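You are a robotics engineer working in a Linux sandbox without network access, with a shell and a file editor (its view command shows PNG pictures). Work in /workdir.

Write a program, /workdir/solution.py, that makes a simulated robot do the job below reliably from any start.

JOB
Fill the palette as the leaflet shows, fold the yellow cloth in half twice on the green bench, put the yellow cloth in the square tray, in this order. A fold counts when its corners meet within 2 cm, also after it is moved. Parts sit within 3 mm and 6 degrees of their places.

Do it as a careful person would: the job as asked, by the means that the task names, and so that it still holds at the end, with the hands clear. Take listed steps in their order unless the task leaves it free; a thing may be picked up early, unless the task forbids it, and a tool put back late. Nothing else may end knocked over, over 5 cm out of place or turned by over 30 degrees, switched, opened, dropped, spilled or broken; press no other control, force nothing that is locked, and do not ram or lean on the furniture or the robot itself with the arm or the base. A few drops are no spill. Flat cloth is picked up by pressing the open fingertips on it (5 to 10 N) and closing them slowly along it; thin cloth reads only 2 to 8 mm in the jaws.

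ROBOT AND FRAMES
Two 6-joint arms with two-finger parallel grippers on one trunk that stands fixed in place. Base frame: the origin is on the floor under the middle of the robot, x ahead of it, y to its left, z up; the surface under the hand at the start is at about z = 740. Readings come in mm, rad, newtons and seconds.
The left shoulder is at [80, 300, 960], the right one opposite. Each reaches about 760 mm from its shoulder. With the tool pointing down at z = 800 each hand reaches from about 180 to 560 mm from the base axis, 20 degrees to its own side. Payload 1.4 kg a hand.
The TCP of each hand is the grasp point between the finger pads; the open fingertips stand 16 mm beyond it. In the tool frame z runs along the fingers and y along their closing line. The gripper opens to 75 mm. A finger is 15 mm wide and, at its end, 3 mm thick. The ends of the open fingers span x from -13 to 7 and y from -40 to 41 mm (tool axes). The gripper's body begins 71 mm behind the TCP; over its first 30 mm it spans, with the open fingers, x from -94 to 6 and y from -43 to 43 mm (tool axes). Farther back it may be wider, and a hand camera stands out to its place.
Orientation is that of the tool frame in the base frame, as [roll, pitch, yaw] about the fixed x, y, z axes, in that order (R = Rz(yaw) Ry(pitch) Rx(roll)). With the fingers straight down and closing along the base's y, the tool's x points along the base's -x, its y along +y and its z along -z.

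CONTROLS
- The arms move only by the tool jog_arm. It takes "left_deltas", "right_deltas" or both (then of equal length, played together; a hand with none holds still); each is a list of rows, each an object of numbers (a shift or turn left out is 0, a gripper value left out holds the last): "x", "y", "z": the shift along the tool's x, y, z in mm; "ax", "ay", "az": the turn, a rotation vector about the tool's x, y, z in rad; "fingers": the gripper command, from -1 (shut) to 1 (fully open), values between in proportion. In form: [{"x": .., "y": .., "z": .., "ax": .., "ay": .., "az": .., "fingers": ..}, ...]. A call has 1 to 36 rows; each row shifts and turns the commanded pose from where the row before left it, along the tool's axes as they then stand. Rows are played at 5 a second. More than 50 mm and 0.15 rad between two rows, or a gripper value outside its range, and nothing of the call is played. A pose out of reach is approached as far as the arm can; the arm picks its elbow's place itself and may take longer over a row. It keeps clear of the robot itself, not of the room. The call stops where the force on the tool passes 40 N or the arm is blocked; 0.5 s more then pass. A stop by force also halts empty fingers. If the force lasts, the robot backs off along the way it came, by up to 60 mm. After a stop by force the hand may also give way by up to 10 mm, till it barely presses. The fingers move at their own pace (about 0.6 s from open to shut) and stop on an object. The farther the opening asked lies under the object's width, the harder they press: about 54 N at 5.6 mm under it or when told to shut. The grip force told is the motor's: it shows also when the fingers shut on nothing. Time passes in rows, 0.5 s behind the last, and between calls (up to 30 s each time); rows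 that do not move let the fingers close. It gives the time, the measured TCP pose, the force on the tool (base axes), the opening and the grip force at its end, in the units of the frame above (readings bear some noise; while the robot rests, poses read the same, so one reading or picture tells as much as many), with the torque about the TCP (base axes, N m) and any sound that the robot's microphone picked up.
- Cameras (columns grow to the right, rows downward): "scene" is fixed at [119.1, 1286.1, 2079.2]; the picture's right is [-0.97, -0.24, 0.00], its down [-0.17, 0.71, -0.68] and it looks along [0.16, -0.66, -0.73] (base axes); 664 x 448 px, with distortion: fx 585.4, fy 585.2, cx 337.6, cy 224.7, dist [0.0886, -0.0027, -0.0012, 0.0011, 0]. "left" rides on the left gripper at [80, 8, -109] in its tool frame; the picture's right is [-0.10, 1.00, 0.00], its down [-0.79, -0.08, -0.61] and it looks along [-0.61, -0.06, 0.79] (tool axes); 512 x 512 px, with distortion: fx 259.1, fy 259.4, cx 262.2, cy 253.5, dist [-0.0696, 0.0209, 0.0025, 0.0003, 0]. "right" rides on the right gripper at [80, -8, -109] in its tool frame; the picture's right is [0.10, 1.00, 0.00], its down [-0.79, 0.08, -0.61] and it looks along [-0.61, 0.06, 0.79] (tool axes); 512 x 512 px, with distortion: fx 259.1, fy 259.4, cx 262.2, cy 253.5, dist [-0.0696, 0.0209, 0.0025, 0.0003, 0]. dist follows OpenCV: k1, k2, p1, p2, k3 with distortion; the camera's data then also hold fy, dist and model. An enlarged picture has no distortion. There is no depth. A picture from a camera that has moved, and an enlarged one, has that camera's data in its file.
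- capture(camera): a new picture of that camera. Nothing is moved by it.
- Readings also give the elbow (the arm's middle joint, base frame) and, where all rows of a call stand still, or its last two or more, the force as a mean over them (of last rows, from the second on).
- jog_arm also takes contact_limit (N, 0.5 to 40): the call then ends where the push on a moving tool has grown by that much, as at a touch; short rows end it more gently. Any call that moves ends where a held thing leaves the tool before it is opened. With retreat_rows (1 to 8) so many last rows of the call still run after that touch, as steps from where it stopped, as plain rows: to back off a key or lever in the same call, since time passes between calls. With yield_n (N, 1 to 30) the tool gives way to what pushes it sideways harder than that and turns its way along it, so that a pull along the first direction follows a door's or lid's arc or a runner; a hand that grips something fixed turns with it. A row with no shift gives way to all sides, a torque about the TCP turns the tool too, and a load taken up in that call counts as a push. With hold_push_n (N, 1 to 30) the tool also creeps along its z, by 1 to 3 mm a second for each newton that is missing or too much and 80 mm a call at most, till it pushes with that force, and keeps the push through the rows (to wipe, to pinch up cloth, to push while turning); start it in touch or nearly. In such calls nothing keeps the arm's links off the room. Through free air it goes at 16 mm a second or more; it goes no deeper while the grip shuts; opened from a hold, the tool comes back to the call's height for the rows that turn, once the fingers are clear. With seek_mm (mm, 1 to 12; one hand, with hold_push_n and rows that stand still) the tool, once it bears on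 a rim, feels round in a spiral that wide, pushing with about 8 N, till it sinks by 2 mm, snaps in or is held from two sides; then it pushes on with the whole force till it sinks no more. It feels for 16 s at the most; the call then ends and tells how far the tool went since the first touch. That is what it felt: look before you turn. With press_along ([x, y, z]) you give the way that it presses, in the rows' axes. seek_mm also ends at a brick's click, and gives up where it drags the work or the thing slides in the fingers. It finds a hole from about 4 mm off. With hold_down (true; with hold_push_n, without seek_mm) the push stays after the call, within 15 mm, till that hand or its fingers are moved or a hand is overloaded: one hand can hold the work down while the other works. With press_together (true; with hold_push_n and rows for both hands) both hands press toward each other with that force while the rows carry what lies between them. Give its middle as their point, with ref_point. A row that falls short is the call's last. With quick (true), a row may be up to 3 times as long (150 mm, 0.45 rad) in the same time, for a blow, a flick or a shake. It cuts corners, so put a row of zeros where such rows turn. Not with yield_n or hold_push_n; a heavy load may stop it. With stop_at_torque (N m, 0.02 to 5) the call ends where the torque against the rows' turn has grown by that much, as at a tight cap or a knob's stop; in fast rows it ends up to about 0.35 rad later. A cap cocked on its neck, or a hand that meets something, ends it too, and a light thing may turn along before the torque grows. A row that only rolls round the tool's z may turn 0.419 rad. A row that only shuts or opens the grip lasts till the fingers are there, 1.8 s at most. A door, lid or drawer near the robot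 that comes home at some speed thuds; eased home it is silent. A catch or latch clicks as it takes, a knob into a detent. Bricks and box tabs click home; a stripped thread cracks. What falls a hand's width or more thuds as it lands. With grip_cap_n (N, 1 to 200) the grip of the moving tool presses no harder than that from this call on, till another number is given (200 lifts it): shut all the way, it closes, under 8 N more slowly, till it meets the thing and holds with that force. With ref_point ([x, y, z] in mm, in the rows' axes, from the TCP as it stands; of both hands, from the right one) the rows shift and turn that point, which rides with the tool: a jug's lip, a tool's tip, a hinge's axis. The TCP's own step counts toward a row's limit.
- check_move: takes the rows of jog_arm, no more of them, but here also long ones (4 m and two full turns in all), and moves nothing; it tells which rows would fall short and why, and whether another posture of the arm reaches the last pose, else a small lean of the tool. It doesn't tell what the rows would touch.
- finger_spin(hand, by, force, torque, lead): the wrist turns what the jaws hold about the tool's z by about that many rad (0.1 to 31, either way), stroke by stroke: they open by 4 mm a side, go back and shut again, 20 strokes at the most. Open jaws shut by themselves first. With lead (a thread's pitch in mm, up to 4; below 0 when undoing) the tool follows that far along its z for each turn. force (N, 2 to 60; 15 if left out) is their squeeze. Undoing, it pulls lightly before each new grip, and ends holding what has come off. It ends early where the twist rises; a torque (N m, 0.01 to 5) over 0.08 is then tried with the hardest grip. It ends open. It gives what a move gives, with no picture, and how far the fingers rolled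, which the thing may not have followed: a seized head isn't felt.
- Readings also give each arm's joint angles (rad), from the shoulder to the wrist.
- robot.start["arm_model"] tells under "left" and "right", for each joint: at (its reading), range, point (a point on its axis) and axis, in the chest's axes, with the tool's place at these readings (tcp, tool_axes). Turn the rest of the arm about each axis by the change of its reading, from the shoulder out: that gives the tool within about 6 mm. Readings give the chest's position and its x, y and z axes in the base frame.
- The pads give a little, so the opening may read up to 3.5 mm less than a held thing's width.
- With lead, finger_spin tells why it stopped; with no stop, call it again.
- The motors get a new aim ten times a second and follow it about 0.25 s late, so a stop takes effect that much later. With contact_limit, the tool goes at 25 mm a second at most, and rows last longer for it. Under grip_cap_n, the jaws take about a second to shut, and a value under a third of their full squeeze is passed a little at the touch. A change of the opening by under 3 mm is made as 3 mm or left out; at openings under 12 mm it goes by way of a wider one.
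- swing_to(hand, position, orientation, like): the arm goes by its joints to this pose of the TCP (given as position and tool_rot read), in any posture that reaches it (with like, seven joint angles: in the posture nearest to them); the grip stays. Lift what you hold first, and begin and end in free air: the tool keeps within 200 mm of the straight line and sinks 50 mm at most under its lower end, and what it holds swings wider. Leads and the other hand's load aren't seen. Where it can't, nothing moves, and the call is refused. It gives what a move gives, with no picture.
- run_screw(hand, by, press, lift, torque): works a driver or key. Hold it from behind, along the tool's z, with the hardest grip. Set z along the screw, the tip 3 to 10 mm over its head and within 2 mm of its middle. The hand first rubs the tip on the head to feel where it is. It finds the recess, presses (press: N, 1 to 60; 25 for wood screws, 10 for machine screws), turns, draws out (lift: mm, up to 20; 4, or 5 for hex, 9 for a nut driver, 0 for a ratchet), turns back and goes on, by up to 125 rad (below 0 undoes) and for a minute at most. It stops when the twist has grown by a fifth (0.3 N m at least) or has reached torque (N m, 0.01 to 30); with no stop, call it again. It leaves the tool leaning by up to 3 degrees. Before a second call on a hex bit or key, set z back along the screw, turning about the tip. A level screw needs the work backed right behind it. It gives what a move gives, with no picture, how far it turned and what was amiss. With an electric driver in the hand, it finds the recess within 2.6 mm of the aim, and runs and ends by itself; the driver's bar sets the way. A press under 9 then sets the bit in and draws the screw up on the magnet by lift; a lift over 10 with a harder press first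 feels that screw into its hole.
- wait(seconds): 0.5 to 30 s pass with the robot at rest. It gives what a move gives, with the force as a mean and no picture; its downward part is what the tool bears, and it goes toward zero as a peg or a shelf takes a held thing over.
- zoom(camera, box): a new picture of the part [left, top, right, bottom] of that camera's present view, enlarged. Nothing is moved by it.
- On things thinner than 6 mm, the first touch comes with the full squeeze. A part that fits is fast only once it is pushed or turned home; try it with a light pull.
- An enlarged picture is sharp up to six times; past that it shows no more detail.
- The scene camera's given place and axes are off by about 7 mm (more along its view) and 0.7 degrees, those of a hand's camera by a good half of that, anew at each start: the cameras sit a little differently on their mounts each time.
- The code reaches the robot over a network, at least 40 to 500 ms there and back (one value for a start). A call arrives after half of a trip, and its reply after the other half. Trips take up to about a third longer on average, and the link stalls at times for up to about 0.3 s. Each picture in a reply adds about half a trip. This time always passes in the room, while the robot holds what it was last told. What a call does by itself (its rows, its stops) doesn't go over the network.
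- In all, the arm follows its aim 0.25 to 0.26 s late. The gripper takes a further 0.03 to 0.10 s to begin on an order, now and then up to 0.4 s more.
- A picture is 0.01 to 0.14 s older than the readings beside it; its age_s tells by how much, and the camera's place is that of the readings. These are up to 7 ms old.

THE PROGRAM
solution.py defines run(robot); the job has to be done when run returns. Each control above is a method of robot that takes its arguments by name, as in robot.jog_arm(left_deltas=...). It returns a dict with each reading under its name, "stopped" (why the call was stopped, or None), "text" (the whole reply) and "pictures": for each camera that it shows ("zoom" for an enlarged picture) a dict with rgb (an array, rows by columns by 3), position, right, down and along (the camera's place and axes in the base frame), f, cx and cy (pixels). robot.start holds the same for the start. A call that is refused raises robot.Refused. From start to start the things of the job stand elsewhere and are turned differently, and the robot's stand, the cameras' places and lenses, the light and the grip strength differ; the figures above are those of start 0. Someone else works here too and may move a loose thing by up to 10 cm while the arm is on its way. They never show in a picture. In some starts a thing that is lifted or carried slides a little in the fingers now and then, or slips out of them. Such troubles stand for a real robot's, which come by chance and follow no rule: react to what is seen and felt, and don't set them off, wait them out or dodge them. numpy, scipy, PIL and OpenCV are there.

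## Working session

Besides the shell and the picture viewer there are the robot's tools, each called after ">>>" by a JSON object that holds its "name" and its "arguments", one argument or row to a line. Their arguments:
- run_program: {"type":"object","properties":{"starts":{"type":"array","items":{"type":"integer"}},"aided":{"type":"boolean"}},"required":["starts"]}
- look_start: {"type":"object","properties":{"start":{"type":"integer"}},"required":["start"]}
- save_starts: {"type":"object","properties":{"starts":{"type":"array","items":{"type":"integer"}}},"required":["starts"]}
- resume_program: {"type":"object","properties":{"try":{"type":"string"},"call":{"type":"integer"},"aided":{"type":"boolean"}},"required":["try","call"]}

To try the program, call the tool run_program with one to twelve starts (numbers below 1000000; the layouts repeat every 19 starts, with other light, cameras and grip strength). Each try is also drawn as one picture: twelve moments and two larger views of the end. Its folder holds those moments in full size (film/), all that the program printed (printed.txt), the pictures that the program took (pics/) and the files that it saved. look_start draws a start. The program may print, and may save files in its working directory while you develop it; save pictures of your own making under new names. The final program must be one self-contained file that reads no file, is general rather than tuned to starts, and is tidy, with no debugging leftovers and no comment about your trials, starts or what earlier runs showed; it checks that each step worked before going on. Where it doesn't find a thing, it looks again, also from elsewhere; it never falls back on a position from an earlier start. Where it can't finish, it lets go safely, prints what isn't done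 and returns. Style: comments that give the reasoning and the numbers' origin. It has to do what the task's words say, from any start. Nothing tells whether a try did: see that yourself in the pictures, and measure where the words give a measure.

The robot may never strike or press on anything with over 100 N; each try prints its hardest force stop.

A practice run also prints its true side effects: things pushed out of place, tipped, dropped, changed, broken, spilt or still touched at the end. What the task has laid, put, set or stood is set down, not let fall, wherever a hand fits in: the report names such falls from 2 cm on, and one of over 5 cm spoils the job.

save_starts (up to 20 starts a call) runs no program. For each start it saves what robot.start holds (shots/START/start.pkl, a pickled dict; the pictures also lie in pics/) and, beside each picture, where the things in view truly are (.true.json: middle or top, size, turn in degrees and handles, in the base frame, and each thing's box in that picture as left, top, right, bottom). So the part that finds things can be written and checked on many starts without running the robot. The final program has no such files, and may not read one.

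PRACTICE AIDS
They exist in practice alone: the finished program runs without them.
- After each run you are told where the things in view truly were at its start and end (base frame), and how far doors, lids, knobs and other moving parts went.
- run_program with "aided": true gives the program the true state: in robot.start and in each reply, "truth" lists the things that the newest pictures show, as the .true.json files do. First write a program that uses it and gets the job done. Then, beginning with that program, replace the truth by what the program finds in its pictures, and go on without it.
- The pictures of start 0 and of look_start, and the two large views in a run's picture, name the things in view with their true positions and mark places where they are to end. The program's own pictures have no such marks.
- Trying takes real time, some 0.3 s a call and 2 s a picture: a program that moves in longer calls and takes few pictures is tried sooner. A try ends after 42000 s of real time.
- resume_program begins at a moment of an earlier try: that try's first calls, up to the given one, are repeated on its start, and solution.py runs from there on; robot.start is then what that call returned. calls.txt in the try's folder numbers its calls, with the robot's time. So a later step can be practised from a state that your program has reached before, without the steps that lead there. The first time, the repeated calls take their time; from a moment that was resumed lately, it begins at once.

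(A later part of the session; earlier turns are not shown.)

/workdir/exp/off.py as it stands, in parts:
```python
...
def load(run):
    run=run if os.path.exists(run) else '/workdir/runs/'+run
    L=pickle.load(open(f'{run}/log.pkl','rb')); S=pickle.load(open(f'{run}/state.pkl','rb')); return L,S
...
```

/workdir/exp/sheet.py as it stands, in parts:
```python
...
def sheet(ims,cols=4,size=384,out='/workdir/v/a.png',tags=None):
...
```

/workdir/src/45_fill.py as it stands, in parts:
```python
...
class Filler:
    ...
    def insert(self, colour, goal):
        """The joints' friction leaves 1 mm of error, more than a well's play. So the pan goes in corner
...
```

```bash
cd /workdir && cat src/60_clothsee.py src/50_tray.py; cat exp/cl.py
```

```text
# ------------------------------------------------------------------ seeing the cloth

SIDE = 305.0           # of the square cloth, measured on pictures of it spread out
CLOTH_TOP = BENCH + 1.5


class Tip:
    """A point of the cloth's outline in one picture, as it would lie if it were flat on the bench."""

    def __init__(self, view, one, other):
        """`one` and `other` are the outline's points on its two sides, from the tip outward."""
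        lines = []
        for side in (one[3:], other[3:]):
            middle = side.mean(0)
            along = np.linalg.svd(side - middle)[2][0]
            lines.append((middle, along * np.sign(along @ (side[-1] - side[0]))))
        (a, self.first), (b, self.second) = lines
        meet = a + self.first * np.linalg.lstsq(np.column_stack([self.first, -self.second]), b - a, rcond=None)[0][0]
        self.blunt = norm(meet - one[0])
        self.bent = max(np.std(np.cross(side - middle, along)[:, 2]) for side, (middle, along) in zip((one[3:], other[3:]), lines))
        self.point = meet if self.blunt < 3 else one[0]
        self.inward = unit(self.first + self.second)
        self.angle = np.arccos(np.clip(self.first @ self.second, -1, 1))
        self.view = view
        # A real corner that lies flat is square, straight to 0.25 mm and sharp to 1.5 mm; the end of a fold is rounder.
        self.doubt = (abs(self.angle - np.pi / 2) / (35 * DEG) + max(0, self.bent - 0.25) / 0.5 + max(0, self.blunt - 1.5) / 1.5)


def tips_in(view, reach=22):
    """The pointed parts of the cloth's outline, each judged by `reach` mm on both sides."""
    yellow = cv2.morphologyEx(materials(view)[2].astype(np.uint8), cv2.MORPH_OPEN, np.ones((2, 2), np.uint8))
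    clear = cv2.erode(view.clear_of_hand().astype(np.uint8), np.ones((5, 5), np.uint8), borderValue=0)
    tips = []
    for contour in cv2.findContours(yellow, cv2.RETR_EXTERNAL, cv2.CHAIN_APPROX_NONE)[0]:
        if cv2.contourArea(contour) < 1000:
            continue
        pixels = ndimage.gaussian_filter1d(contour[:, 0].astype(float), 1.0, axis=0, mode="wrap")
        points = view.on_plane(pixels, CLOTH_TOP)
        run = np.r_[0, np.cumsum(norm(np.diff(points, axis=0)))]
        steps = np.arange(0, run[-1], 1.0)
        free = np.interp(steps, run, sample(clear, pixels)) > 0.99
        points = np.column_stack([np.interp(steps, run, column) for column in points.T])
        sense = np.sign(np.cross(points, np.roll(points, -1, axis=0))[:, 2].sum())
        turn = 0
        for span in (reach // 3, reach):
            back, ahead = points - np.roll(points, span, axis=0), np.roll(points, -span, axis=0) - points
            turn = turn + sense * np.arctan2(np.cross(back, ahead)[:, 2], (back * ahead).sum(1)) / 2
        peaks = (turn == ndimage.maximum_filter1d(turn, reach, mode="wrap")) & (turn > 45 * DEG)
        for index in np.flatnonzero(peaks & ndimage.minimum_filter1d(free, reach + 1, mode="wrap")):
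            sides = [(index + way * np.arange(reach)) % len(points) for way in (-1, 1)]
            tips.append(Tip(view, *(points[side[free[side]]] for side in sides)))
    return tips


def crossing(sightings):
    """Where the rays (view, point on the bench) meet, and by how much they miss that place."""
    across = [np.eye(3) - np.outer(ray, ray) for ray in (unit(point - view.pose[:3, 3]) for view, point in sightings)]
    points = [point for _, point in sightings]
    lowest = 0.003 * np.outer(UP, UP)  # a lone ray ends on the bench
    meet = np.linalg.solve(sum(across) + lowest, sum(A @ point for A, point in zip(across, points)) + lowest @ points[0])
    return meet, max(norm(A @ (meet - point)) for A, point in zip(across, points))


class Corner:
    """Where the rays to some tips meet, and how doubtful it is that a real corner lies flat there."""

    def __init__(self, tips):
        self.point, self.miss = crossing([(tip.view, tip.point) for tip in tips])
        self.height = self.point[2] - CLOTH_TOP
        self.inward = unit(sum(tip.inward for tip in tips))
        lone = len({tip.view.arm for tip in tips}) == 1
        self.doubt = np.median([tip.doubt for tip in tips]) + max(0, self.height - 6) / 15 + 0.7 * lone
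        self.point[2] = BENCH


class End:
    """A place to take the cloth by: a `flat` corner, or else something pointed. Its merit tells how likely a corner is in it."""

    def __init__(self, point, inward, merit, flat=False):
        self.point, self.inward, self.merit, self.flat = point, inward, merit, flat


class Cloth:
    """The cloth as pictures from several places show it."""

    grid = Grid((100, -600), (800, 600), 2.0)

    def __init__(self, views):
        grid = self.grid
        yellow, other = np.zeros((2,) + grid.shape)
        for view in views:
            mask = ndimage.binary_fill_holes(materials(view)[2])
            yellow += view.from_above(mask, grid, CLOTH_TOP)
            other += view.from_above(view.clear_of_hand(4) & ~mask, grid, CLOTH_TOP)
        self.mask = ndimage.binary_fill_holes(largest_part(ndimage.binary_opening(yellow > other + 0.4, iterations=2)))
        self.points = grid.points(BENCH)[self.mask]
        self.area = len(self.points) * grid.cell ** 2
        if self.area < 4000:
            raise Disturbed("the cloth is nowhere to be seen")
        self.middle = self.points.mean(0)
        self.whole = (yellow + other)[ndimage.binary_dilation(self.mask, iterations=2)].min() > 0.3
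        to_cloth = depth_inside(~self.mask, grid.cell)
        tips = sorted((tip for view in views for tip in tips_in(view) if grid.sample(to_cloth, tip.point[None])[0] < 25), key=lambda tip: tip.doubt)
        self.corners = []
        while tips:
            same = [tips.pop(0)]
            for tip in sorted(tips, key=lambda tip: norm(tip.point - same[0].point)):
                joined = Corner(same + [tip])
                if all(tip.view is not each.view for each in same) and tip.inward @ same[0].inward > 0.6 and joined.miss < 5 and -12 < joined.height < 50:
                    same.append(tip)
                    tips.remove(tip)
            if all(norm(Corner(same).point - corner.point) > 12 for corner in self.corners):
                self.corners.append(Corner(same))

    def frame(self):
        """The corners of the smallest rectangle round the cloth: near right, far right, far left, near left."""
        box = np.array([at_height(xy, BENCH) for xy in cv2.boxPoints(cv2.minAreaRect(self.points[:, :2].astype(np.float32)))])
        return np.array(sorted(box, key=lambda corner: heading(corner - box.mean(0))))

    def corner_near(self, point, within):
        return min((corner for corner in self.corners if norm(corner.point - point) < within), key=lambda corner: corner.doubt, default=None)

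    def ends(self):
        """Flat corners, the narrow lobes that the corners of a heap roll up into, and what else is pointed."""
        grid, places, ends = self.grid, self.grid.points(BENCH), []
        # A disc of 30 mm radius that is moved about in the outline gets within 13 mm of a square corner.
        core = depth_inside(self.mask, grid.cell) > 30
        beyond = (depth_inside(~core, grid.cell) - 30) * self.mask
        labels, count = ndimage.label(beyond > 4)
        for cell in ndimage.maximum_position(beyond, labels, range(1, count + 1)):
            if beyond[cell] > 15 and core.any():
                point = places[cell]
                last = places[(labels == labels[cell]) & (beyond > beyond[cell] - 15)].mean(0)
                inward = unit(min(places[core], key=lambda place: norm(place - last)) - last)
                ends.append(End(last + inward * ((point - last) @ inward), inward, min(beyond[cell], 45) / 30))
        for corner in self.corners:
            wedge = corner.point + 55 * np.array([level(heading(corner.inward) + turn) for turn in (-0.5, 0, 0.5)])
            flat = corner.doubt < 2 and grid.sample(self.mask, wedge).min() > 0.5
            merit = np.interp(corner.doubt, [0.6, 2, 6], [1.5, 0.6, 0.2]) if flat else np.interp(corner.doubt, [2, 6], [0.5, 0.2])
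            rivals = [end for end in ends if norm(end.point - corner.point) < 35]
            if all(end.merit < merit for end in rivals):
                ends = [end for end in ends if end not in rivals] + [End(corner.point, corner.inward, merit, flat)]
        return ends


def see_cloth(rig, middle):
    """Both hands look down on the cloth, on its near part and on its far part."""
    draw_back(rig)
    for _ in range(3):
        views = []
        for x in np.clip(middle[0] + np.array([-105, 10]), [255, 300], [400, 470]):
            places = {arm: np.array([x, np.clip(middle[1], -130, 130) + arm.side * 150, 1000]) for arm in rig.arms}
            rig.move_both({arm: [leaning(arm, place, 0.0)] for arm, place in places.items()}, opening=JAW)
            views += [rig.look(arm, middle, 470) for arm in rig.arms]
        cloth = Cloth(views)
        if cloth.whole and norm(cloth.middle - middle) < 110:
            break
        middle = cloth.middle
    return cloth


def yellow_near(view, point, reach):
    """The places on the bench, within a reach of a point, in front of which a picture shows the nearest piece of cloth."""
    grid = Grid(point - reach, point + reach, 0.6)
    places = grid.points(CLOTH_TOP)
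    distance = norm(places - point)
    yellow = ndimage.binary_opening(view.from_above(materials(view)[2], grid, CLOTH_TOP) > 0.5, iterations=2) & (distance < reach)
    labels, _ = ndimage.label(yellow)
    return places[yellow & (labels == labels.flat[np.where(yellow, distance, np.inf).argmin()])]


def outermost(view, point, outward, reach, band=np.inf):
    """The cloth's last point along a direction, near a point and within a band about the line through it; or None."""
    places = yellow_near(view, point, reach)
    places = places[abs((places - point) @ np.cross(UP, outward)) < band]
    if len(places) < 50:
        return None
    along = places @ outward
    last = places[along > along.max() - 0.7].mean(0)
    return last if norm(last - point) < reach - 4 else None


# ------------------------------------------------------------------ the tray

TRAY_HALF, TRAY_WALL = 110.0, 6.0
TRAY_FLOOR, TRAY_TOP = BENCH + 5, BENCH + 30


def find_tray(views):
    """The tray's pose at the height of its floor, turned by less than 45 degrees."""
    def shape(x, y):
        out = np.maximum(abs(x), abs(y)) - TRAY_HALF
        band, around = (out > -18) & (out < 0), (out >= 0) & (out < 18)
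        return band / band.sum() - around / around.sum()

    # Upright walls stand where the pictures show wood both at their foot and at their top.
    grid = Bench.grid
    wood, other = np.zeros((2,) + grid.shape)
    for view in views:
        green, wooden, _ = materials(view)
        wood += view.from_above(wooden, grid, TRAY_TOP)
        other += np.maximum(view.from_above(green, grid, BENCH), view.from_above(green, grid, TRAY_TOP))
    score, T = match_shape(np.clip(wood, 0, 1) * np.clip(1 - other, 0, 1), grid, shape, 185, np.arange(-45, 45, 1.5) * DEG)
    if score < 0.55:
        raise Disturbed("the tray is nowhere to be seen")
    return shifted(T, UP * TRAY_FLOOR)


def tray_corners(tray):
    return apply(tray, np.column_stack([CORNERS * TRAY_HALF, np.zeros(4)]))


def slide_tray(rig, bench, tray, by):
    """Takes the tray by its right wall, and slides it along the bench."""
    arm = rig.right
    wall = at_height(apply(tray, [0, TRAY_WALL / 2 - TRAY_HALF, 0]), TRAY_TOP - 14)
    T = stance(bench, arm, wall, heading(tray[:3, 1]))
    if T is None:
        raise Disturbed("the hand can't get at the tray")
    rig.move(arm, above(arm), above(arm, BENCH + 90, T), shifted(T, UP * 30), opening=32)
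    rig.settle({arm: shifted(T, UP * 30)}, 2, 2)
    rig.move(arm, T, step=10)
    rig.fingers([arm], 0)
    held = 2 < arm.width < 10
    if held:
        rig.move(arm, shifted(T, by), step=15)
    rig.fingers([arm], 32)
    rig.move(arm, shifted(arm.pose, UP * 30), above(arm), step=25)
    if not held:
        raise Disturbed("the jaws didn't close on the tray")
def report(tag):
    C=own(); t=TRUTH['yellow cloth']; D=sorted(norm(C[i]-C[j]) for i in range(4) for j in range(i))
    note(tag,C.astype(int).tolist(),'d',np.round(D).astype(int),t['lies_open'],t['top_z'])
    return D
def DEV_PANS(points):
    return np.any([norm(points[...,:2]-t['centre'][:2])<18 for k,t in TRUTH.items() if 'paint' in k],axis=0)
def see(F,mid):
    F.cloth=c=see_cloth(F.rig,mid); f=c.frame(); report('SEEN')
    note('  area %.2f'%(c.area/SIDE**2),c.whole,norm(f-np.roll(f,1,0)),'call',F.rig.robot.calls,'log',len(LOG),'t',F.rig.robot.time)
    for k in c.corners: note('    ',k.point[:2],'h %.0f doubt %.1f true %.0f'%(k.height,k.doubt,norm(own()[:,:2]-k.point[:2]).min()))
    return c
import json
RNG=np.random.default_rng(START+1000*int(os.path.basename(os.getcwd())[:3]) if START>=0 else 0)
def DEV_PINCH(layers,corner):
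    o,w=[[(-6,42),(8,32),(8,44)],[(-10,46),(8,40)],None,[(-12,62),(8,50)]][layers-1][RNG.integers(3 if layers==1 else 2)]
    return o,w,float(RNG.choice([5,9]))
def DEV_TRIAL(arm,corner,point,inward,**k):
    C=own(); s=np.sign(arm.pose[:3,1]@inward) or 1; H=apply(inverse(arm.pose),C)*[1,s,1]; H=H[np.argsort(norm(H))][:k['layers']]
    k=dict(k,tag=TAG[0],arm=arm.name[0],x=point[0],y=point[1],doubt=corner.doubt,w1=arm.width,log=len(LOG)-1)
    k={a:(round(float(b),1) if not isinstance(b,str) else b) for a,b in k.items()}; k['held']=H.round().astype(int).tolist()
    print(json.dumps(k),file=open('trials.txt','a')); note('  pinch',k['arm'],k['outer'],k['open'],k['force'],'w',k['w0'],k['w1'],k['held'])
class TrueCorner:
    def __init__(s,p,mid): s.point=at_height(p,BENCH); s.inward=unit(at_height(mid-p,0)); s.height=0; s.doubt=0
def true_flat():
    C=own(); S=norm(C-np.roll(C,1,0)); m=C.mean(0)
    if S.min()<275 or TRUTH['yellow cloth']['lies_open']<0.92 or C[:,2].max()>756: return None
    C=sorted(C,key=lambda c:heading(c-m))
    return [TrueCorner(c,m) for c in C] if abs(heading(C[1]-C[0]))<0.3 else None
```

```bash
cd /workdir && for s in 22 14 28 16; do echo "=== $s"; grep -v '^     \[' runs/028_start$s/notes.txt | cut -c1-200; done
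```

```text
=== 22
room [437.5  20.6 740. ] 12 82 tray [ 328. -216.  745.] 52 52
room [437.5  20.6 740. ] 12 31 tray [ 328. -267.  745.] 1 1
SEEN [[390, 145, 741], [445, 54, 741], [492, 32, 741], [565, 212, 741]] d [ 52 106 152 187 194 198] 0.25 791.0
  area 0.26 True [161.5 238.2 161.5 238.2] call 97 log 31 t 192.2
NEAR False False
PAIR 0 1 [(False, np.float32(0.6), 3, 14), (False, np.float32(1.4), 2, 6)]
  sight left False [578.5 213.5 740. ] [-4.5 -6.6  0. ] true [-13.5  -1.5   1. ] log 31
  pinch left slid [ 2.6  0.8 -1. ] w 6.9 6.5 lean 0.21 yaw -115 held [14.5 -2.8 13.3]
  sight right False [487.   35.5 740. ] [1.4 1.2 0. ] true [ 7.  -0.5  1. ] log 32
  pinch right slid [5.9 7.3 1.7] w 2.2 2.2 lean 0.56 yaw 73 held [13.4 -0.4  9.7]
  hang [[370, 113, 769], [375, -53, 786], [336, -97, 1049], [325, 151, 1041]] d [167 248 269 278 330 352] 0.13 1079.0
  half 109
  laid [[319, 90, 741], [316, -87, 741], [574, -95, 764], [550, 144, 747]] d [177 237 241 259 316 329] 0.58 788.0
SEEN [[320, 90, 741], [316, -87, 741], [603, -84, 741], [588, 139, 741]] d [177 224 272 287 332 354] 0.64 767.0
  area 0.69 True [223.4 311.2 223.4 311.2] call 139 log 37 t 265.6
NEAR False False
PAIR 0 -1 [(np.True_, np.float64(1.5), 0, 40), (np.True_, np.float64(1.5), 1, 2)]
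  sight left True [293.5 119.5 740. ] [  1.  -13.1   0. ] true [ 26.5 -29.5   1. ] log 37
  pinch left slid [ 20.5 -15.    7.4] w 3.0 2.9 lean 0.56 yaw -85 held [ 6.4 -3.6 23. ]
  sight right True [317.9 -88.3 740. ] [-7.8  4.8  0. ] true [-9.9  1.3  1. ] log 38
  pinch right slid [10.7  4.7  2.5] w 2.3 2.3 lean 0.21 yaw 96 held [25.   9.8 12.7]
  hang [[509, 57, 1035], [529, -77, 1045], [536, -101, 772], [554, 154, 766]] d [136 256 274 289 308 363] 0.11 1069.0
  half 80
  laid [[291, 67, 744], [296, -76, 758], [548, -99, 746], [554, 159, 742]] d [144 253 258 279 306 349] 0.61 785.0
SEEN [[288, 58, 741], [263, -68, 741], [549, -98, 747], [554, 159, 742]] d [128 257 285 288 304 369] 0.68 766.0
  area 0.73 True [251.8 305.6 251.8 305.6] call 177 log 43 t 340.5
NEAR False False
PAIR 0 -1 [(np.True_, np.float64(0.7), 0, 76), (np.True_, np.float64(1.3), 1, 2)]
  sight left True [278.3 133.7 740. ] [ -0.5 -13.7   0. ] true [  9.7 -75.7   1. ] log 43
  pinch left slid [ 9.4 -1.7  5.5] w 3.1 3.1 lean 0.21 yaw -76 held [-30.4  -3.   15. ]
  sight right True [264.4 -69.8 740. ] [-12.3  16.6   0. ] true [-14.4  12.8   1. ] log 44
  pinch right slid [18.  18.7  3.4] w 2.2 2.2 lean 0.63 yaw 83 held [23.5  5.4  1. ]
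  hang [[529, 58, 1062], [528, -78, 1044], [557, -37, 767], [569, 101, 768]] d [137 139 282 300 311 332] 0.11 1065.0
  half 77
  laid [[306, 57, 775], [298, -77, 765], [569, -49, 749], [569, 72, 743]] d [121 135 265 273 285 310] 0.47 781.0
SEEN [[295, 54, 748], [278, -78, 741], [569, -49, 749], [569, 72, 743]] d [121 133 275 293 293 327] 0.51 781.0
  area 0.55 True [220. 296. 220. 296.] call 213 log 49 t 403.4
NEAR False False
PAIR 3 1 [(np.False_, np.float64(0.5), 3, 56), (np.True_, np.float64(1.4), 1, 3)]
  sight left False [561.4  16.7 740. ] [  3.3 -29.5   0. ] true [ 7.6 55.3  3. ] log 49
  pinch left slid [ 21.  -17.7   2.9] w 1.8 1.8 lean 0.49 yaw -59 held [-48.9 -10.5  31.4]
  sight right True [278.3 -80.6 740. ] [ 5.9 -1.7  0. ] true [ 4.7 -4.4  1. ] log 50
  pinch right slid [ 2.8 10.2  1. ] w 2.7 2.6 lean 0.0 yaw -10 held [23.9 -7.5 11.6]
  hang [[341, -75, 775], [342, -119, 1054], [342, 108, 1063], [332, 225, 835]] d [227 256 282 306 341 408] 0.17 1068.0
  half 130
  laid [[310, -86, 745], [582, -119, 771], [592, 113, 781], [388, 193, 780]] d [219 232 275 292 347 368] 0.8 783.0
=== 14
room [437.5  77.4 740. ] 56 98 tray [ 352. -210.  745.] 0 0
SEEN [[409, 143, 741], [489, 73, 741], [540, 74, 741], [497, 280, 742]] d [ 51 106 148 163 207 210] 0.28 794.0
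  area 0.29 True [251.7 153.3 251.7 153.3] call 24 log 10 t 24.8
NEAR False False
PAIR 0 1 [(np.True_, np.float64(1.5), 3, 5), (False, np.float32(1.4), 2, 6)]
  sight right False [534.6  75.8 740. ] [-3.1 -6.5  0. ] true [ 5.4 -1.8  1. ] log 10
  pinch right slid [ 3.4  4.5 -2.5] w 0.0 0.0 lean 0.63 yaw 80 held [-12.8  29.3  24.6]
  sight right False [531.5  69.4 740. ] None true [-42.5   3.6   1. ] log 11
TROUBLE the cloth isn't where it was [('take', 1892), ('catch', 1871)]
SEEN [[409, 143, 741], [489, 73, 741], [508, 106, 741], [497, 281, 742]] d [ 38 106 106 164 175 208] 0.27 793.0
  area 0.28 True [253.9 145.7 253.9 145.7] call 55 log 16 t 69.6
NEAR False False
PAIR 0 1 [(np.True_, np.float64(1.5), 3, 6), (False, np.float32(0.7), 1, 52)]
  sight right False [489.5  21.2 740. ] [-8.3  6.9  0. ] true [-0.5 51.8  1. ] log 16
  pinch right slid [16.4 11.4 -2. ] w 7.6 7.6 lean 0.0 yaw 146 held [-15.4 -12.9  17.8]
  sight left True [500.8 284.8 740. ] [-10.   -6.6   0. ] true [-11.8  -7.8   2. ] log 17
  pinch left slid [ 1.  -1.4  2. ] w 2.3 2.3 lean 0.14 yaw -26 held [18.6  3.6 15.8]
  hang [[303, 14, 915], [330, -52, 1043], [354, 1, 904], [336, 236, 1049]] d [ 54 147 151 261 277 288] 0.22 1119.0
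  half 148
  laid [[531, 24, 741], [574, -51, 758], [551, -14, 741], [574, 236, 763]] d [ 43  47  88 217 252 287] 0.28 828.0
SEEN [[534, 20, 741], [586, -67, 741], [547, -14, 741], [580, 227, 741]] d [ 36  66 101 212 243 294] 0.31 811.0
  area 0.34 True [313.4 150.4 313.4 150.4] call 105 log 26 t 144.5
NEAR False False
PAIR 0 1 [(False, np.float32(0.5), 3, 6), (np.False_, np.float64(0.4), 1, 43)]
  sight left False [575.  223.9 740. ] [-3.2  5.8  0. ] true [5.  3.1 1. ] log 26
  pinch left slid [ 0.3  2.3 -0.6] w 2.7 2.7 lean 0.0 yaw -106 held [ 7.6 -1.2 -7.2]
  sight right False [620.1 -40.6 740. ] None true [-34.1 -26.4   1. ] log 27
TROUBLE the cloth isn't where it was [('take', 1892), ('catch', 1871)]
SEEN [[534, 20, 741], [585, -67, 741], [546, -14, 741], [566, 236, 741]] d [ 36  66 101 218 251 304] 0.31 809.0
  area 0.34 True [317. 151. 317. 151.] call 131 log 32 t 184.8
NEAR False False
PAIR 0 1 [(False, np.float32(0.8), 3, 7), (np.False_, np.float64(0.5), 1, 58)]
  sight left False [563.3 229.6 740. ] [3.2 6.1 0. ] true [2.7 6.4 1. ] log 32
  pinch left slid [-1.4  1.1 -0.5] w 3.0 3.0 lean 0.0 yaw -98 held [ 5.5 -1.6 -0.4]
  sight right False [633.1 -34.9 740. ] [21.6 17.   0. ] true [-48.1 -33.1   1. ] log 33
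TROUBLE a pose is out of reach [('take', 1892), ('catch', 1873), ('pinch', 914), ('move_both', 308), ('play', 275)]
=== 28
room [437.5  27.9 740. ] 6 68 tray [ 397. -240.  745.] 18 18
SEEN [[364, 108, 741], [425, 18, 741], [474, 13, 741], [548, 186, 743]] d [ 49 109 145 188 200 208] 0.24 791.0
  area 0.26 True [167.6 230.  167.6 230. ] call 79 log 25 t 158.4
NEAR False False
PAIR 0 1 [(np.True_, np.float64(1.4), 3, 7), (False, np.float32(1.3), 2, 6)]
  sight right False [468.1  15.2 740. ] [-5.6 -1.7  0. ] true [ 5.9 -2.2  1. ] log 25
  pinch right slid [4.7 5.2 1.5] w 2.0 2.0 lean 0.63 yaw 78 held [11.5 -1.8 10.8]
  sight left True [554.  188.6 740. ] [-3.8 -4.8  0. ] true [-6.  -2.6  3. ] log 26
  pinch left slid [ 8.5 -4.1  5. ] w 1.8 1.8 lean 0.35 yaw -75 held [17.2 10.9  5.9]
  hang [[313, 172, 745], [350, -117, 771], [337, -128, 1049], [348, 165, 1038]] d [279 293 293 295 388 428] 0.08 1058.0
  half 138
  laid [[285, 192, 741], [300, -109, 743], [575, -122, 767], [579, 166, 750]] d [276 289 295 301 392 428] 0.88 775.0
SEEN [[285, 192, 741], [300, -109, 743], [599, -117, 759], [595, 187, 741]] d [300 301 305 310 418 441] 0.95 761.0
  area 1.03 True [312.9 326.9 312.9 326.9] call 122 log 31 t 225.4
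NEAR True True
  sight left True [288.4 192.  740. ] [-1.2 -1.   0. ] true [-3.4  0.   1. ] log 31
  pinch left slid [ 9.2 -0.4  4.3] w 2.2 2.2 lean 0.0 yaw -87 held [25.2  1.9 18.3]
  sight right True [ 302.5 -109.9  740. ] [-4.3 14.9  0. ] true [-2.5  0.9  3. ] log 32
  pinch right slid [8.2 5.1 1.7] w 2.2 2.2 lean 0.14 yaw 93 held [28.9 20.5 17.8]
  hang [[307, 168, 1041], [281, -113, 1036], [317, -125, 772], [229, 144, 778]] d [267 275 282 283 368 398] 0.15 1065.0
  half 118
  back [[431, 170, 819], [406, -112, 818], [285, -131, 769], [292, 161, 759]] d [132 152 283 292 302 338] 0.56 842.0
  target left [297.6 165.6 760.9] err [5.6 4.6 1.9] single [array([-12.3,  -7.4, -17.5]), array([ -2.2,  -3.7, -17.5])] miss 2.3 log 33
  target right [ 284.6 -129.5  766.4] err [-0.4  1.5 -2.6] single [array([-22.4,   8.6, -27.5]), array([-13.9,  12.9, -27.5])] miss 0.8 log 34
  over [[317, 159, 746], [305, -113, 775], [267, -127, 751], [294, 162, 759]] d [ 27  47 274 276 290 290] 0.45 782.0
   tips [array([314. , 135.8, 753. ]), array([ 305. , -100.5,  752.5])] excess 3.2
SEEN [[301, 154, 745], [308, -132, 767], [262, -133, 752], [295, 159, 759]] d [ 16  48 287 290 291 294] 0.47 785.0
  area 0.52 True [317. 163. 317. 163.] call 168 log 41 t 306.7
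FOLD1 [[301, 154, 745], [308, -132, 767], [262, -133, 752], [295, 159, 759]] d [ 16  48 287 290 291 294] 0.47 785.0
  rim [ 354.5 -147.8  740. ] [-9.1  3.9  1.5] log 41
  PLOUGH 42 slid [2.2 3.6 3.9] w 6.8 6.6 [[1, -12, 0], [-6, 10, 14], [-8, 5, 6], [2, -7, -1]] log 42
  hang [[336, -94, 773], [319, -97, 1066], [270, -92, 1035], [356, -96, 754]] d [ 28  58 270 294 294 314] 0.07 1093.0
  back [[336, -67, 741], [325, 32, 852], [282, 20, 812], [358, -86, 742]] d [ 29  60 125 148 149 165] 0.26 868.0
  hem2 [array([ 329. , -109.9,  741.5]), None] None log 44
  held off [-75.9  -7.4   7.3] low [[336.0, -67.0, 741.0], [358.0, -86.0, 743.0]]
  over [[329, -75, 741], [371, -65, 782], [325, -64, 772], [358, -89, 750]] d [33 33 42 47 47 60] 0.22 800.0
   tips [424.3 -58.7 757.7]
SEEN [[332, -78, 741], [377, -72, 773], [325, -73, 766], [359, -89, 743]] d [26 29 39 44 52 56] 0.23 797.0
  area 0.21 True [155.1 189.1 155.1 189.1] call 206 log 51 t 370.4
FOLD2 [[332, -78, 741], [377, -72, 773], [325, -73, 766], [359, -89, 743]] d [26 29 39 44 52 56] 0.23 797.0
=== 16
room [437.5 -21.4 740. ] -28 64 tray [ 412. -234.  745.] 79 79
room [437.5 -21.4 740. ] -28 -14 tray [ 412. -312.  745.] 1 1
SEEN [[358, 8, 741], [421, -82, 741], [465, -92, 741], [516, 102, 744]] d [ 45 110 146 184 201 207] 0.23 802.0
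  area 0.24 True [154.3 234.4 154.3 234.4] call 47 log 16 t 62.5
NEAR False False
PAIR 0 1 [(False, np.float32(0.6), 3, 7), (False, np.float32(1.2), 2, 4)]
  sight left False [514.1 107.8 740. ] [-18.5  -6.6   0. ] true [ 0.9 -5.8  7. ] log 16
  pinch left slid [ 4.6 -3.7  3.7] w 4.0 4.0 lean 0.21 yaw -107 held [ 8.3  1.5 17.9]
  sight right False [461.2 -90.2 740. ] [-0.9 -1.8  0. ] true [ 3.8 -1.8  1. ] log 17
  pinch right slid [1.4 1.4 0.3] w 1.8 1.8 lean 0.35 yaw 82 held [11.8 -1.  13.1]
  hang [[346, 92, 788], [367, -120, 782], [336, -151, 1050], [341, 95, 1048]] d [213 246 260 272 343 357] 0.12 1075.0
  half 118
  laid [[339, 109, 741], [324, -133, 741], [573, -144, 763], [575, 94, 759]] d [237 238 242 250 339 345] 0.6 792.0
SEEN [[339, 109, 741], [324, -133, 741], [600, -143, 749], [596, 93, 741]] d [236 242 257 276 354 363] 0.67 782.0
  area 0.71 True [261.3 314.8 261.3 314.8] call 90 log 22 t 138.9
NEAR False False
PAIR 0 -1 [(np.True_, np.float64(1.5), 0, 2), (np.True_, np.float64(1.5), 1, 2)]
  sight left True [338.9 110.5 740. ] [-1.2 -3.8  0. ] true [ 0.1 -1.5  1. ] log 22
  pinch left slid [12.9 -9.9  6.8] w 2.6 2.6 lean 0.49 yaw -114 held [31.1 -5.1  1.4]
  sight right True [ 322.4 -131.9  740. ] [1.6 0.7 0. ] true [ 1.6 -1.1  1. ] log 23
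  pinch right slid [7.5 2.4 1.4] w 3.2 3.2 lean 0.0 yaw 121 held [19.6 25.  13.6]
  hang [[541, 120, 1053], [520, -153, 1044], [510, -198, 801], [532, 75, 770]] d [247 274 276 287 357 407] 0.11 1072.0
  half 113
  laid [[310, 120, 765], [286, -146, 741], [463, -202, 742], [574, 73, 751]] d [186 268 269 297 357 362] 0.71 782.0
SEEN [[267, 110, 741], [286, -158, 741], [463, -202, 742], [574, 73, 751]] d [182 269 297 309 368 369] 0.77 779.0
  area 0.82 True [293.7 314.2 293.7 314.2] call 128 log 28 t 216.0
NEAR False False
PAIR 0 1 [(np.True_, np.float64(1.5), 3, 12), (np.False_, np.float64(0.5), 2, 2)]
  sight right False [ 463.4 -201.2  740. ] [-2.7 10.2  0. ] true [-0.4 -0.8  2. ] log 28
  pinch right slid [1.3 0.4 0.3] w 2.8 2.8 lean 0.0 yaw 80 held [15.3 -1.6 17.3]
  sight left True [577.6  74.2 740. ] [ -1.9 -23.5   0. ] true [ -2.6 -10.2  11. ] log 29
  pinch left slid [ 11.8 -10.2   5.7] w 2.1 2.1 lean 0.49 yaw -89 held [26.  14.   7.8]
  hang [[320, 70, 770], [373, -167, 848], [339, -167, 1047], [345, 119, 1046]] d [202 255 281 286 349 365] 0.14 1084.0
  half 124
  laid [[309, 81, 748], [420, -164, 741], [573, -162, 760], [587, 119, 762]] d [154 269 281 281 329 359] 0.7 797.0
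SEEN [[309, 81, 748], [419, -164, 741], [571, -169, 741], [614, 122, 741]] d [152 269 294 308 346 362] 0.75 781.0
  area 0.84 True [307.2 304.1 307.2 304.1] call 169 log 34 t 290.9
NEAR False False
PAIR 0 -1 [(np.True_, np.float64(1.5), 0, 8), (np.False_, np.float64(0.5), 1, 2)]
  sight right False [ 420.1 -163.6  740. ] [ 5.7 -1.1  0. ] true [-1.1 -0.4  1. ] log 34
  pinch right slid [ 6.3 -1.2  1.5] w 3.0 2.8 lean 0.0 yaw 85 held [-2.8 21.1 18.6]
  sight left True [309.5  81.9 740. ] [ -5.6 -25.7   0. ] true [ -5.5 -19.9   7. ] log 35
  pinch left slid [13.  -6.3  5.7] w 2.1 2.1 lean 0.21 yaw -81 held [28.4  6.7  6.4]
  hang [[540, 120, 1051], [550, -103, 1039], [513, -168, 819], [526, 25, 765]] d [201 224 232 302 303 371] 0.12 1064.0
  half 128
  laid [[307, 120, 765], [324, -96, 752], [422, -187, 741], [576, 42, 741]] d [134 217 276 281 288 329] 0.66 790.0
```

View /workdir/runs/028_start17/film.png

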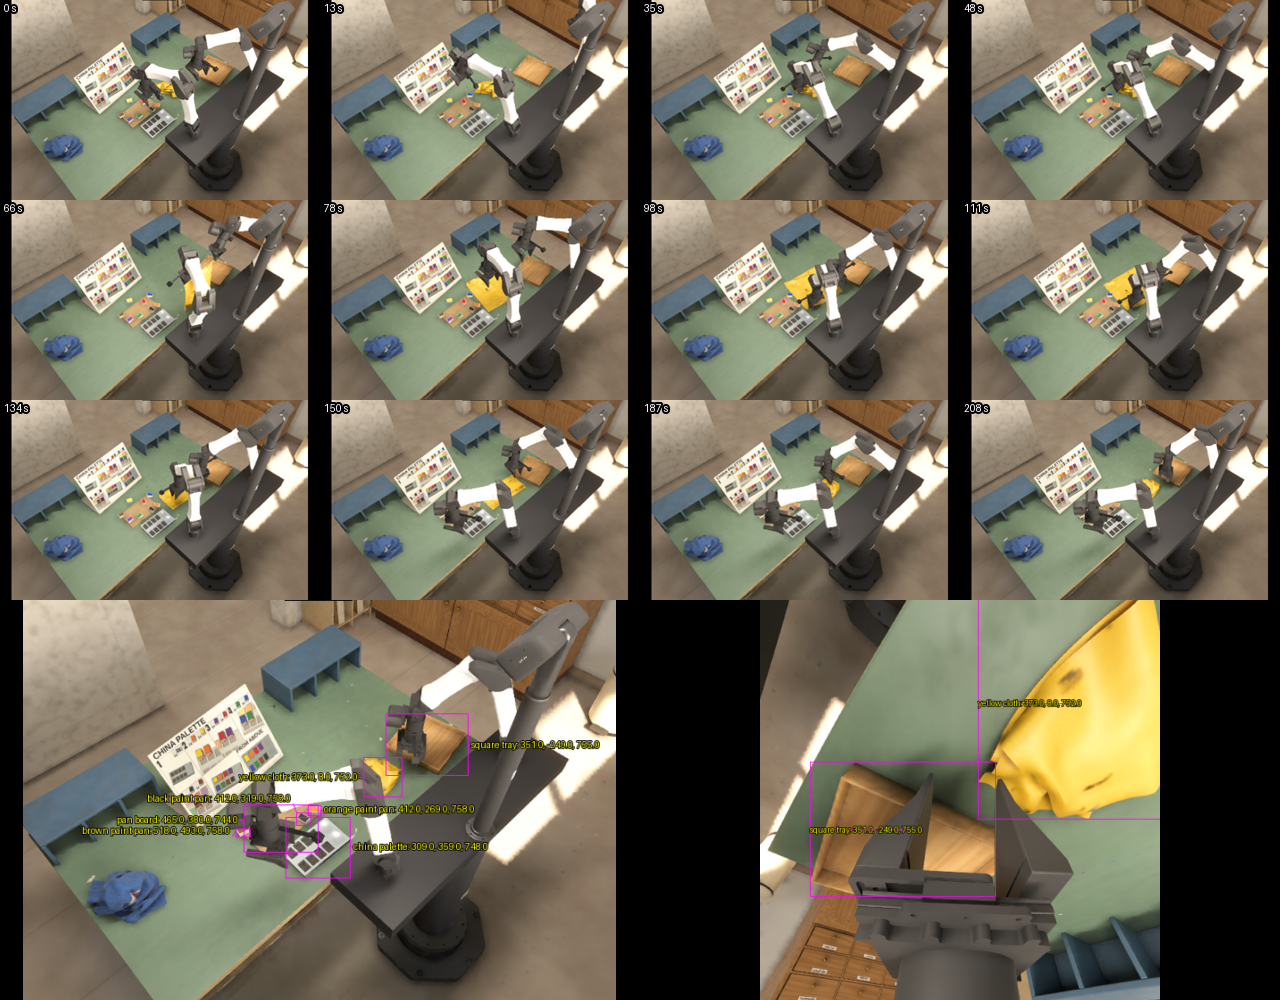

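```bash
cd /workdir && cat exp/show.py; python3 exp/show.py 028 "22 23 26 27 28 29 30 31 32 33 34 35" 4 400 17; ls runs/028_start17 runs/028_start17/pics | head -80
```

```text
import sys,glob,pickle
sys.path.insert(0,'/workdir/exp'); from sheet import sheet
# show.py RUNNO "ids" cols size [starts]
ims=[];tags=[]
for r in sorted(glob.glob(f'/workdir/runs/{int(sys.argv[1]):03d}_*')):
    if len(sys.argv)>5 and r.split('start')[-1] not in sys.argv[5].split(','): continue
    L=pickle.load(open(r+'/log.pkl','rb')); n=len(L)
    for i in eval(sys.argv[2]):
        if -n<=i<n: ims.append(L[i]['pic']['rgb'][:,:,::-1]); tags.append(f"s{r.split('start')[-1]} {i%n} {L[i]['cam'][0]} {L[i]['tag']}")
sheet(ims,int(sys.argv[3]),int(sys.argv[4]),tags=tags)
runs/028_start17:
calls.txt
film
film.png
log.pkl
notes.txt
pics
printed.txt
solution.py
state.pkl
trace.txt

runs/028_start17/pics:
000_left.json
000_left.png
000_right.json
000_right.png
000_scene.json
000_scene.png
005_left.json
005_left.png
006_right.json
006_right.png
010_left.json
010_left.png
011_right.json
011_right.png
015_left.json
015_left.png
016_right.json
016_right.png
024_zoom.json
024_zoom.png
025_zoom.json
025_zoom.png
028_zoom.json
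028_zoom.png
029_zoom.json
029_zoom.png
034_zoom.json
034_zoom.png
047_zoom.json
047_zoom.png
077_zoom.json
077_zoom.png
078_zoom.json
078_zoom.png
083_zoom.json
083_zoom.png
084_zoom.json
084_zoom.png
089_zoom.json
089_zoom.png
099_zoom.json
099_zoom.png
114_zoom.json
114_zoom.png
115_zoom.json
115_zoom.png
120_zoom.json
120_zoom.png
121_zoom.json
121_zoom.png
131_zoom.json
131_zoom.png
132_zoom.json
132_zoom.png
137_zoom.json
137_zoom.png
138_zoom.json
138_zoom.png
144_zoom.json
144_zoom.png
152_zoom.json
152_zoom.png
156_zoom.json
156_zoom.png
162_zoom.json
162_zoom.png
166_zoom.jsonTraceback (most recent call last):
  File "/workdir/exp/show.py", line 8, in <module>
    for i in eval(sys.argv[2]):
             ~~~~^^^^^^^^^^^^^
  File "<string>", line 1
    22 23 26 27 28 29 30 31 32 33 34 35
       ^^
SyntaxError: invalid syntax
```

View /workdir/v/a.png

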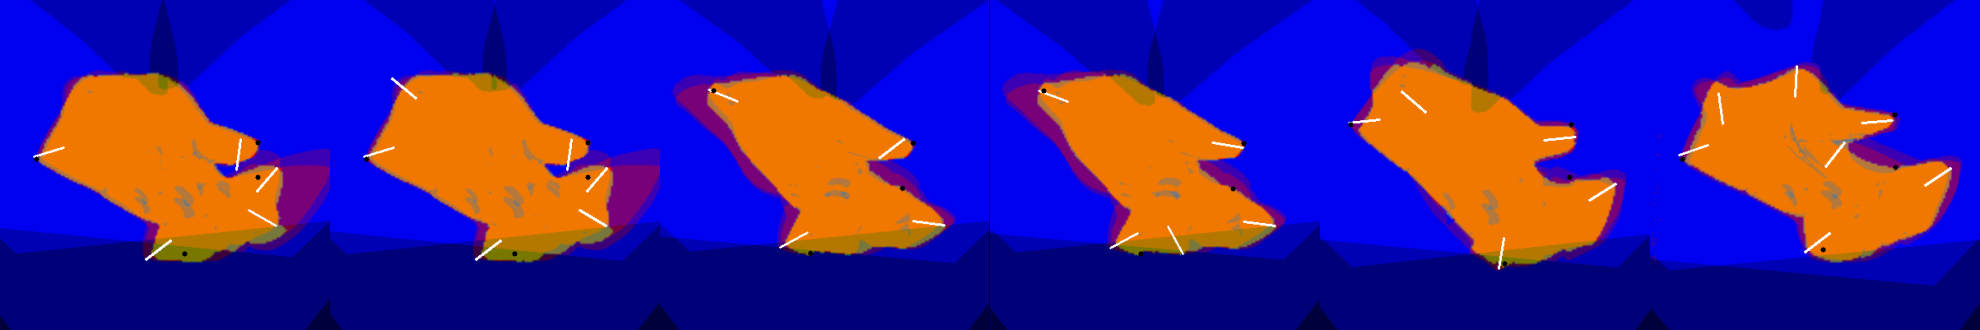

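```bash
cd /workdir && python3 exp/show.py 028 "[22,23,26,27,28,29,30,31,32,33,34,35]" 4 420 17
```

```text
(no output)
```

View /workdir/v/a.png

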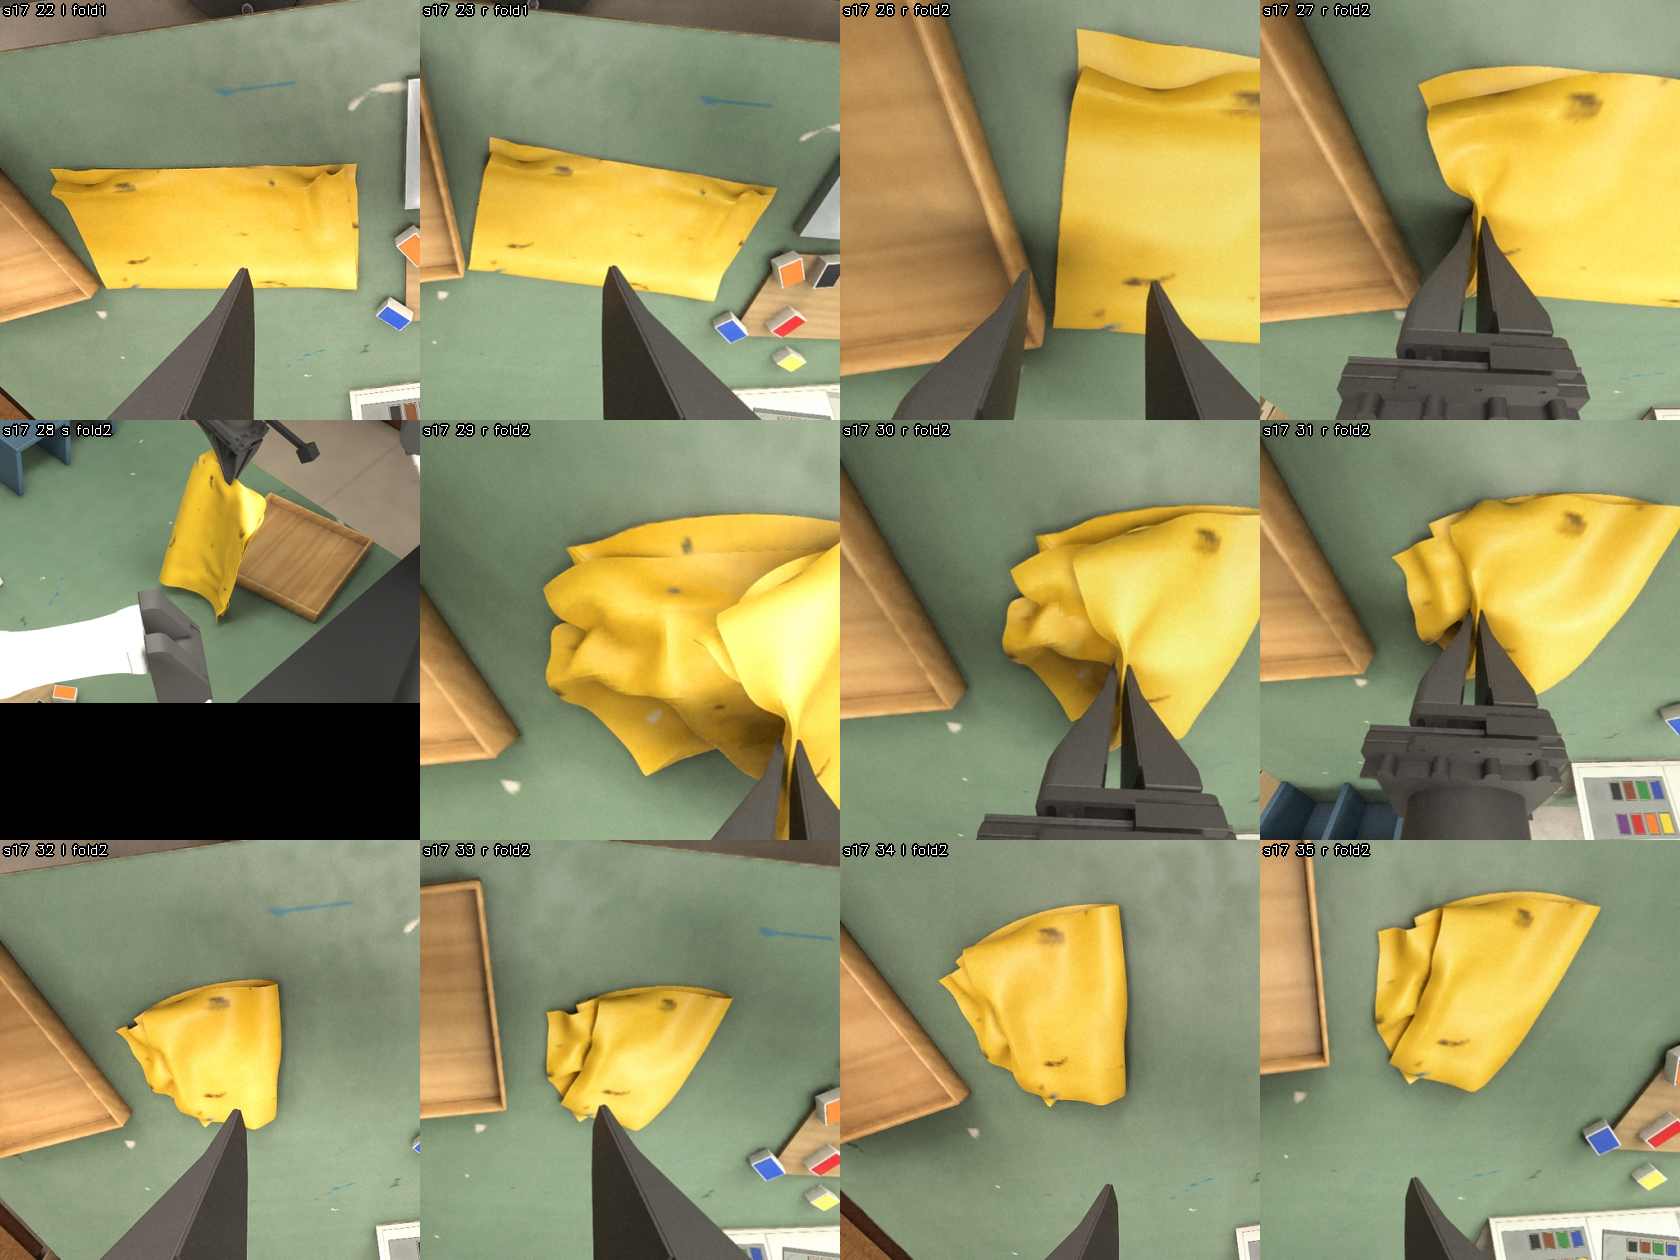

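```bash
cd /workdir && which gcc cc g++ clang tcc; python3 -c "import numba" ; python3 -c "import mujoco"; python3 - <<'E'
import sys,pickle
sys.path.insert(0,'/workdir/exp'); from sheet import sheet
ims=[];tags=[]
for s,ids in ((22,[29,31,32,35,41,47]),(16,[14,16,17,20,26,32]),(13,[14,17,20,26,32,42]),(28,[29,32,33,34,36,39])):
    L=pickle.load(open(f'runs/028_start{s}/log.pkl','rb'))
    for i in ids: ims.append(L[i]['pic']['rgb'][:,:,::-1]); tags.append(f"s{s} {i} {L[i]['cam'][0]} {L[i]['tag']}")
sheet(ims,6,330,tags=tags)
E
```

```text
which: no gcc in (/usr/local/sbin:/usr/local/bin:/usr/sbin:/usr/bin:/sbin:/bin)
which: no cc in (/usr/local/sbin:/usr/local/bin:/usr/sbin:/usr/bin:/sbin:/bin)
which: no g++ in (/usr/local/sbin:/usr/local/bin:/usr/sbin:/usr/bin:/sbin:/bin)
which: no clang in (/usr/local/sbin:/usr/local/bin:/usr/sbin:/usr/bin:/sbin:/bin)
which: no tcc in (/usr/local/sbin:/usr/local/bin:/usr/sbin:/usr/bin:/sbin:/bin)
Traceback (most recent call last):
  File "<string>", line 1, in <module>
    import numba
ModuleNotFoundError: No module named 'numba'
```

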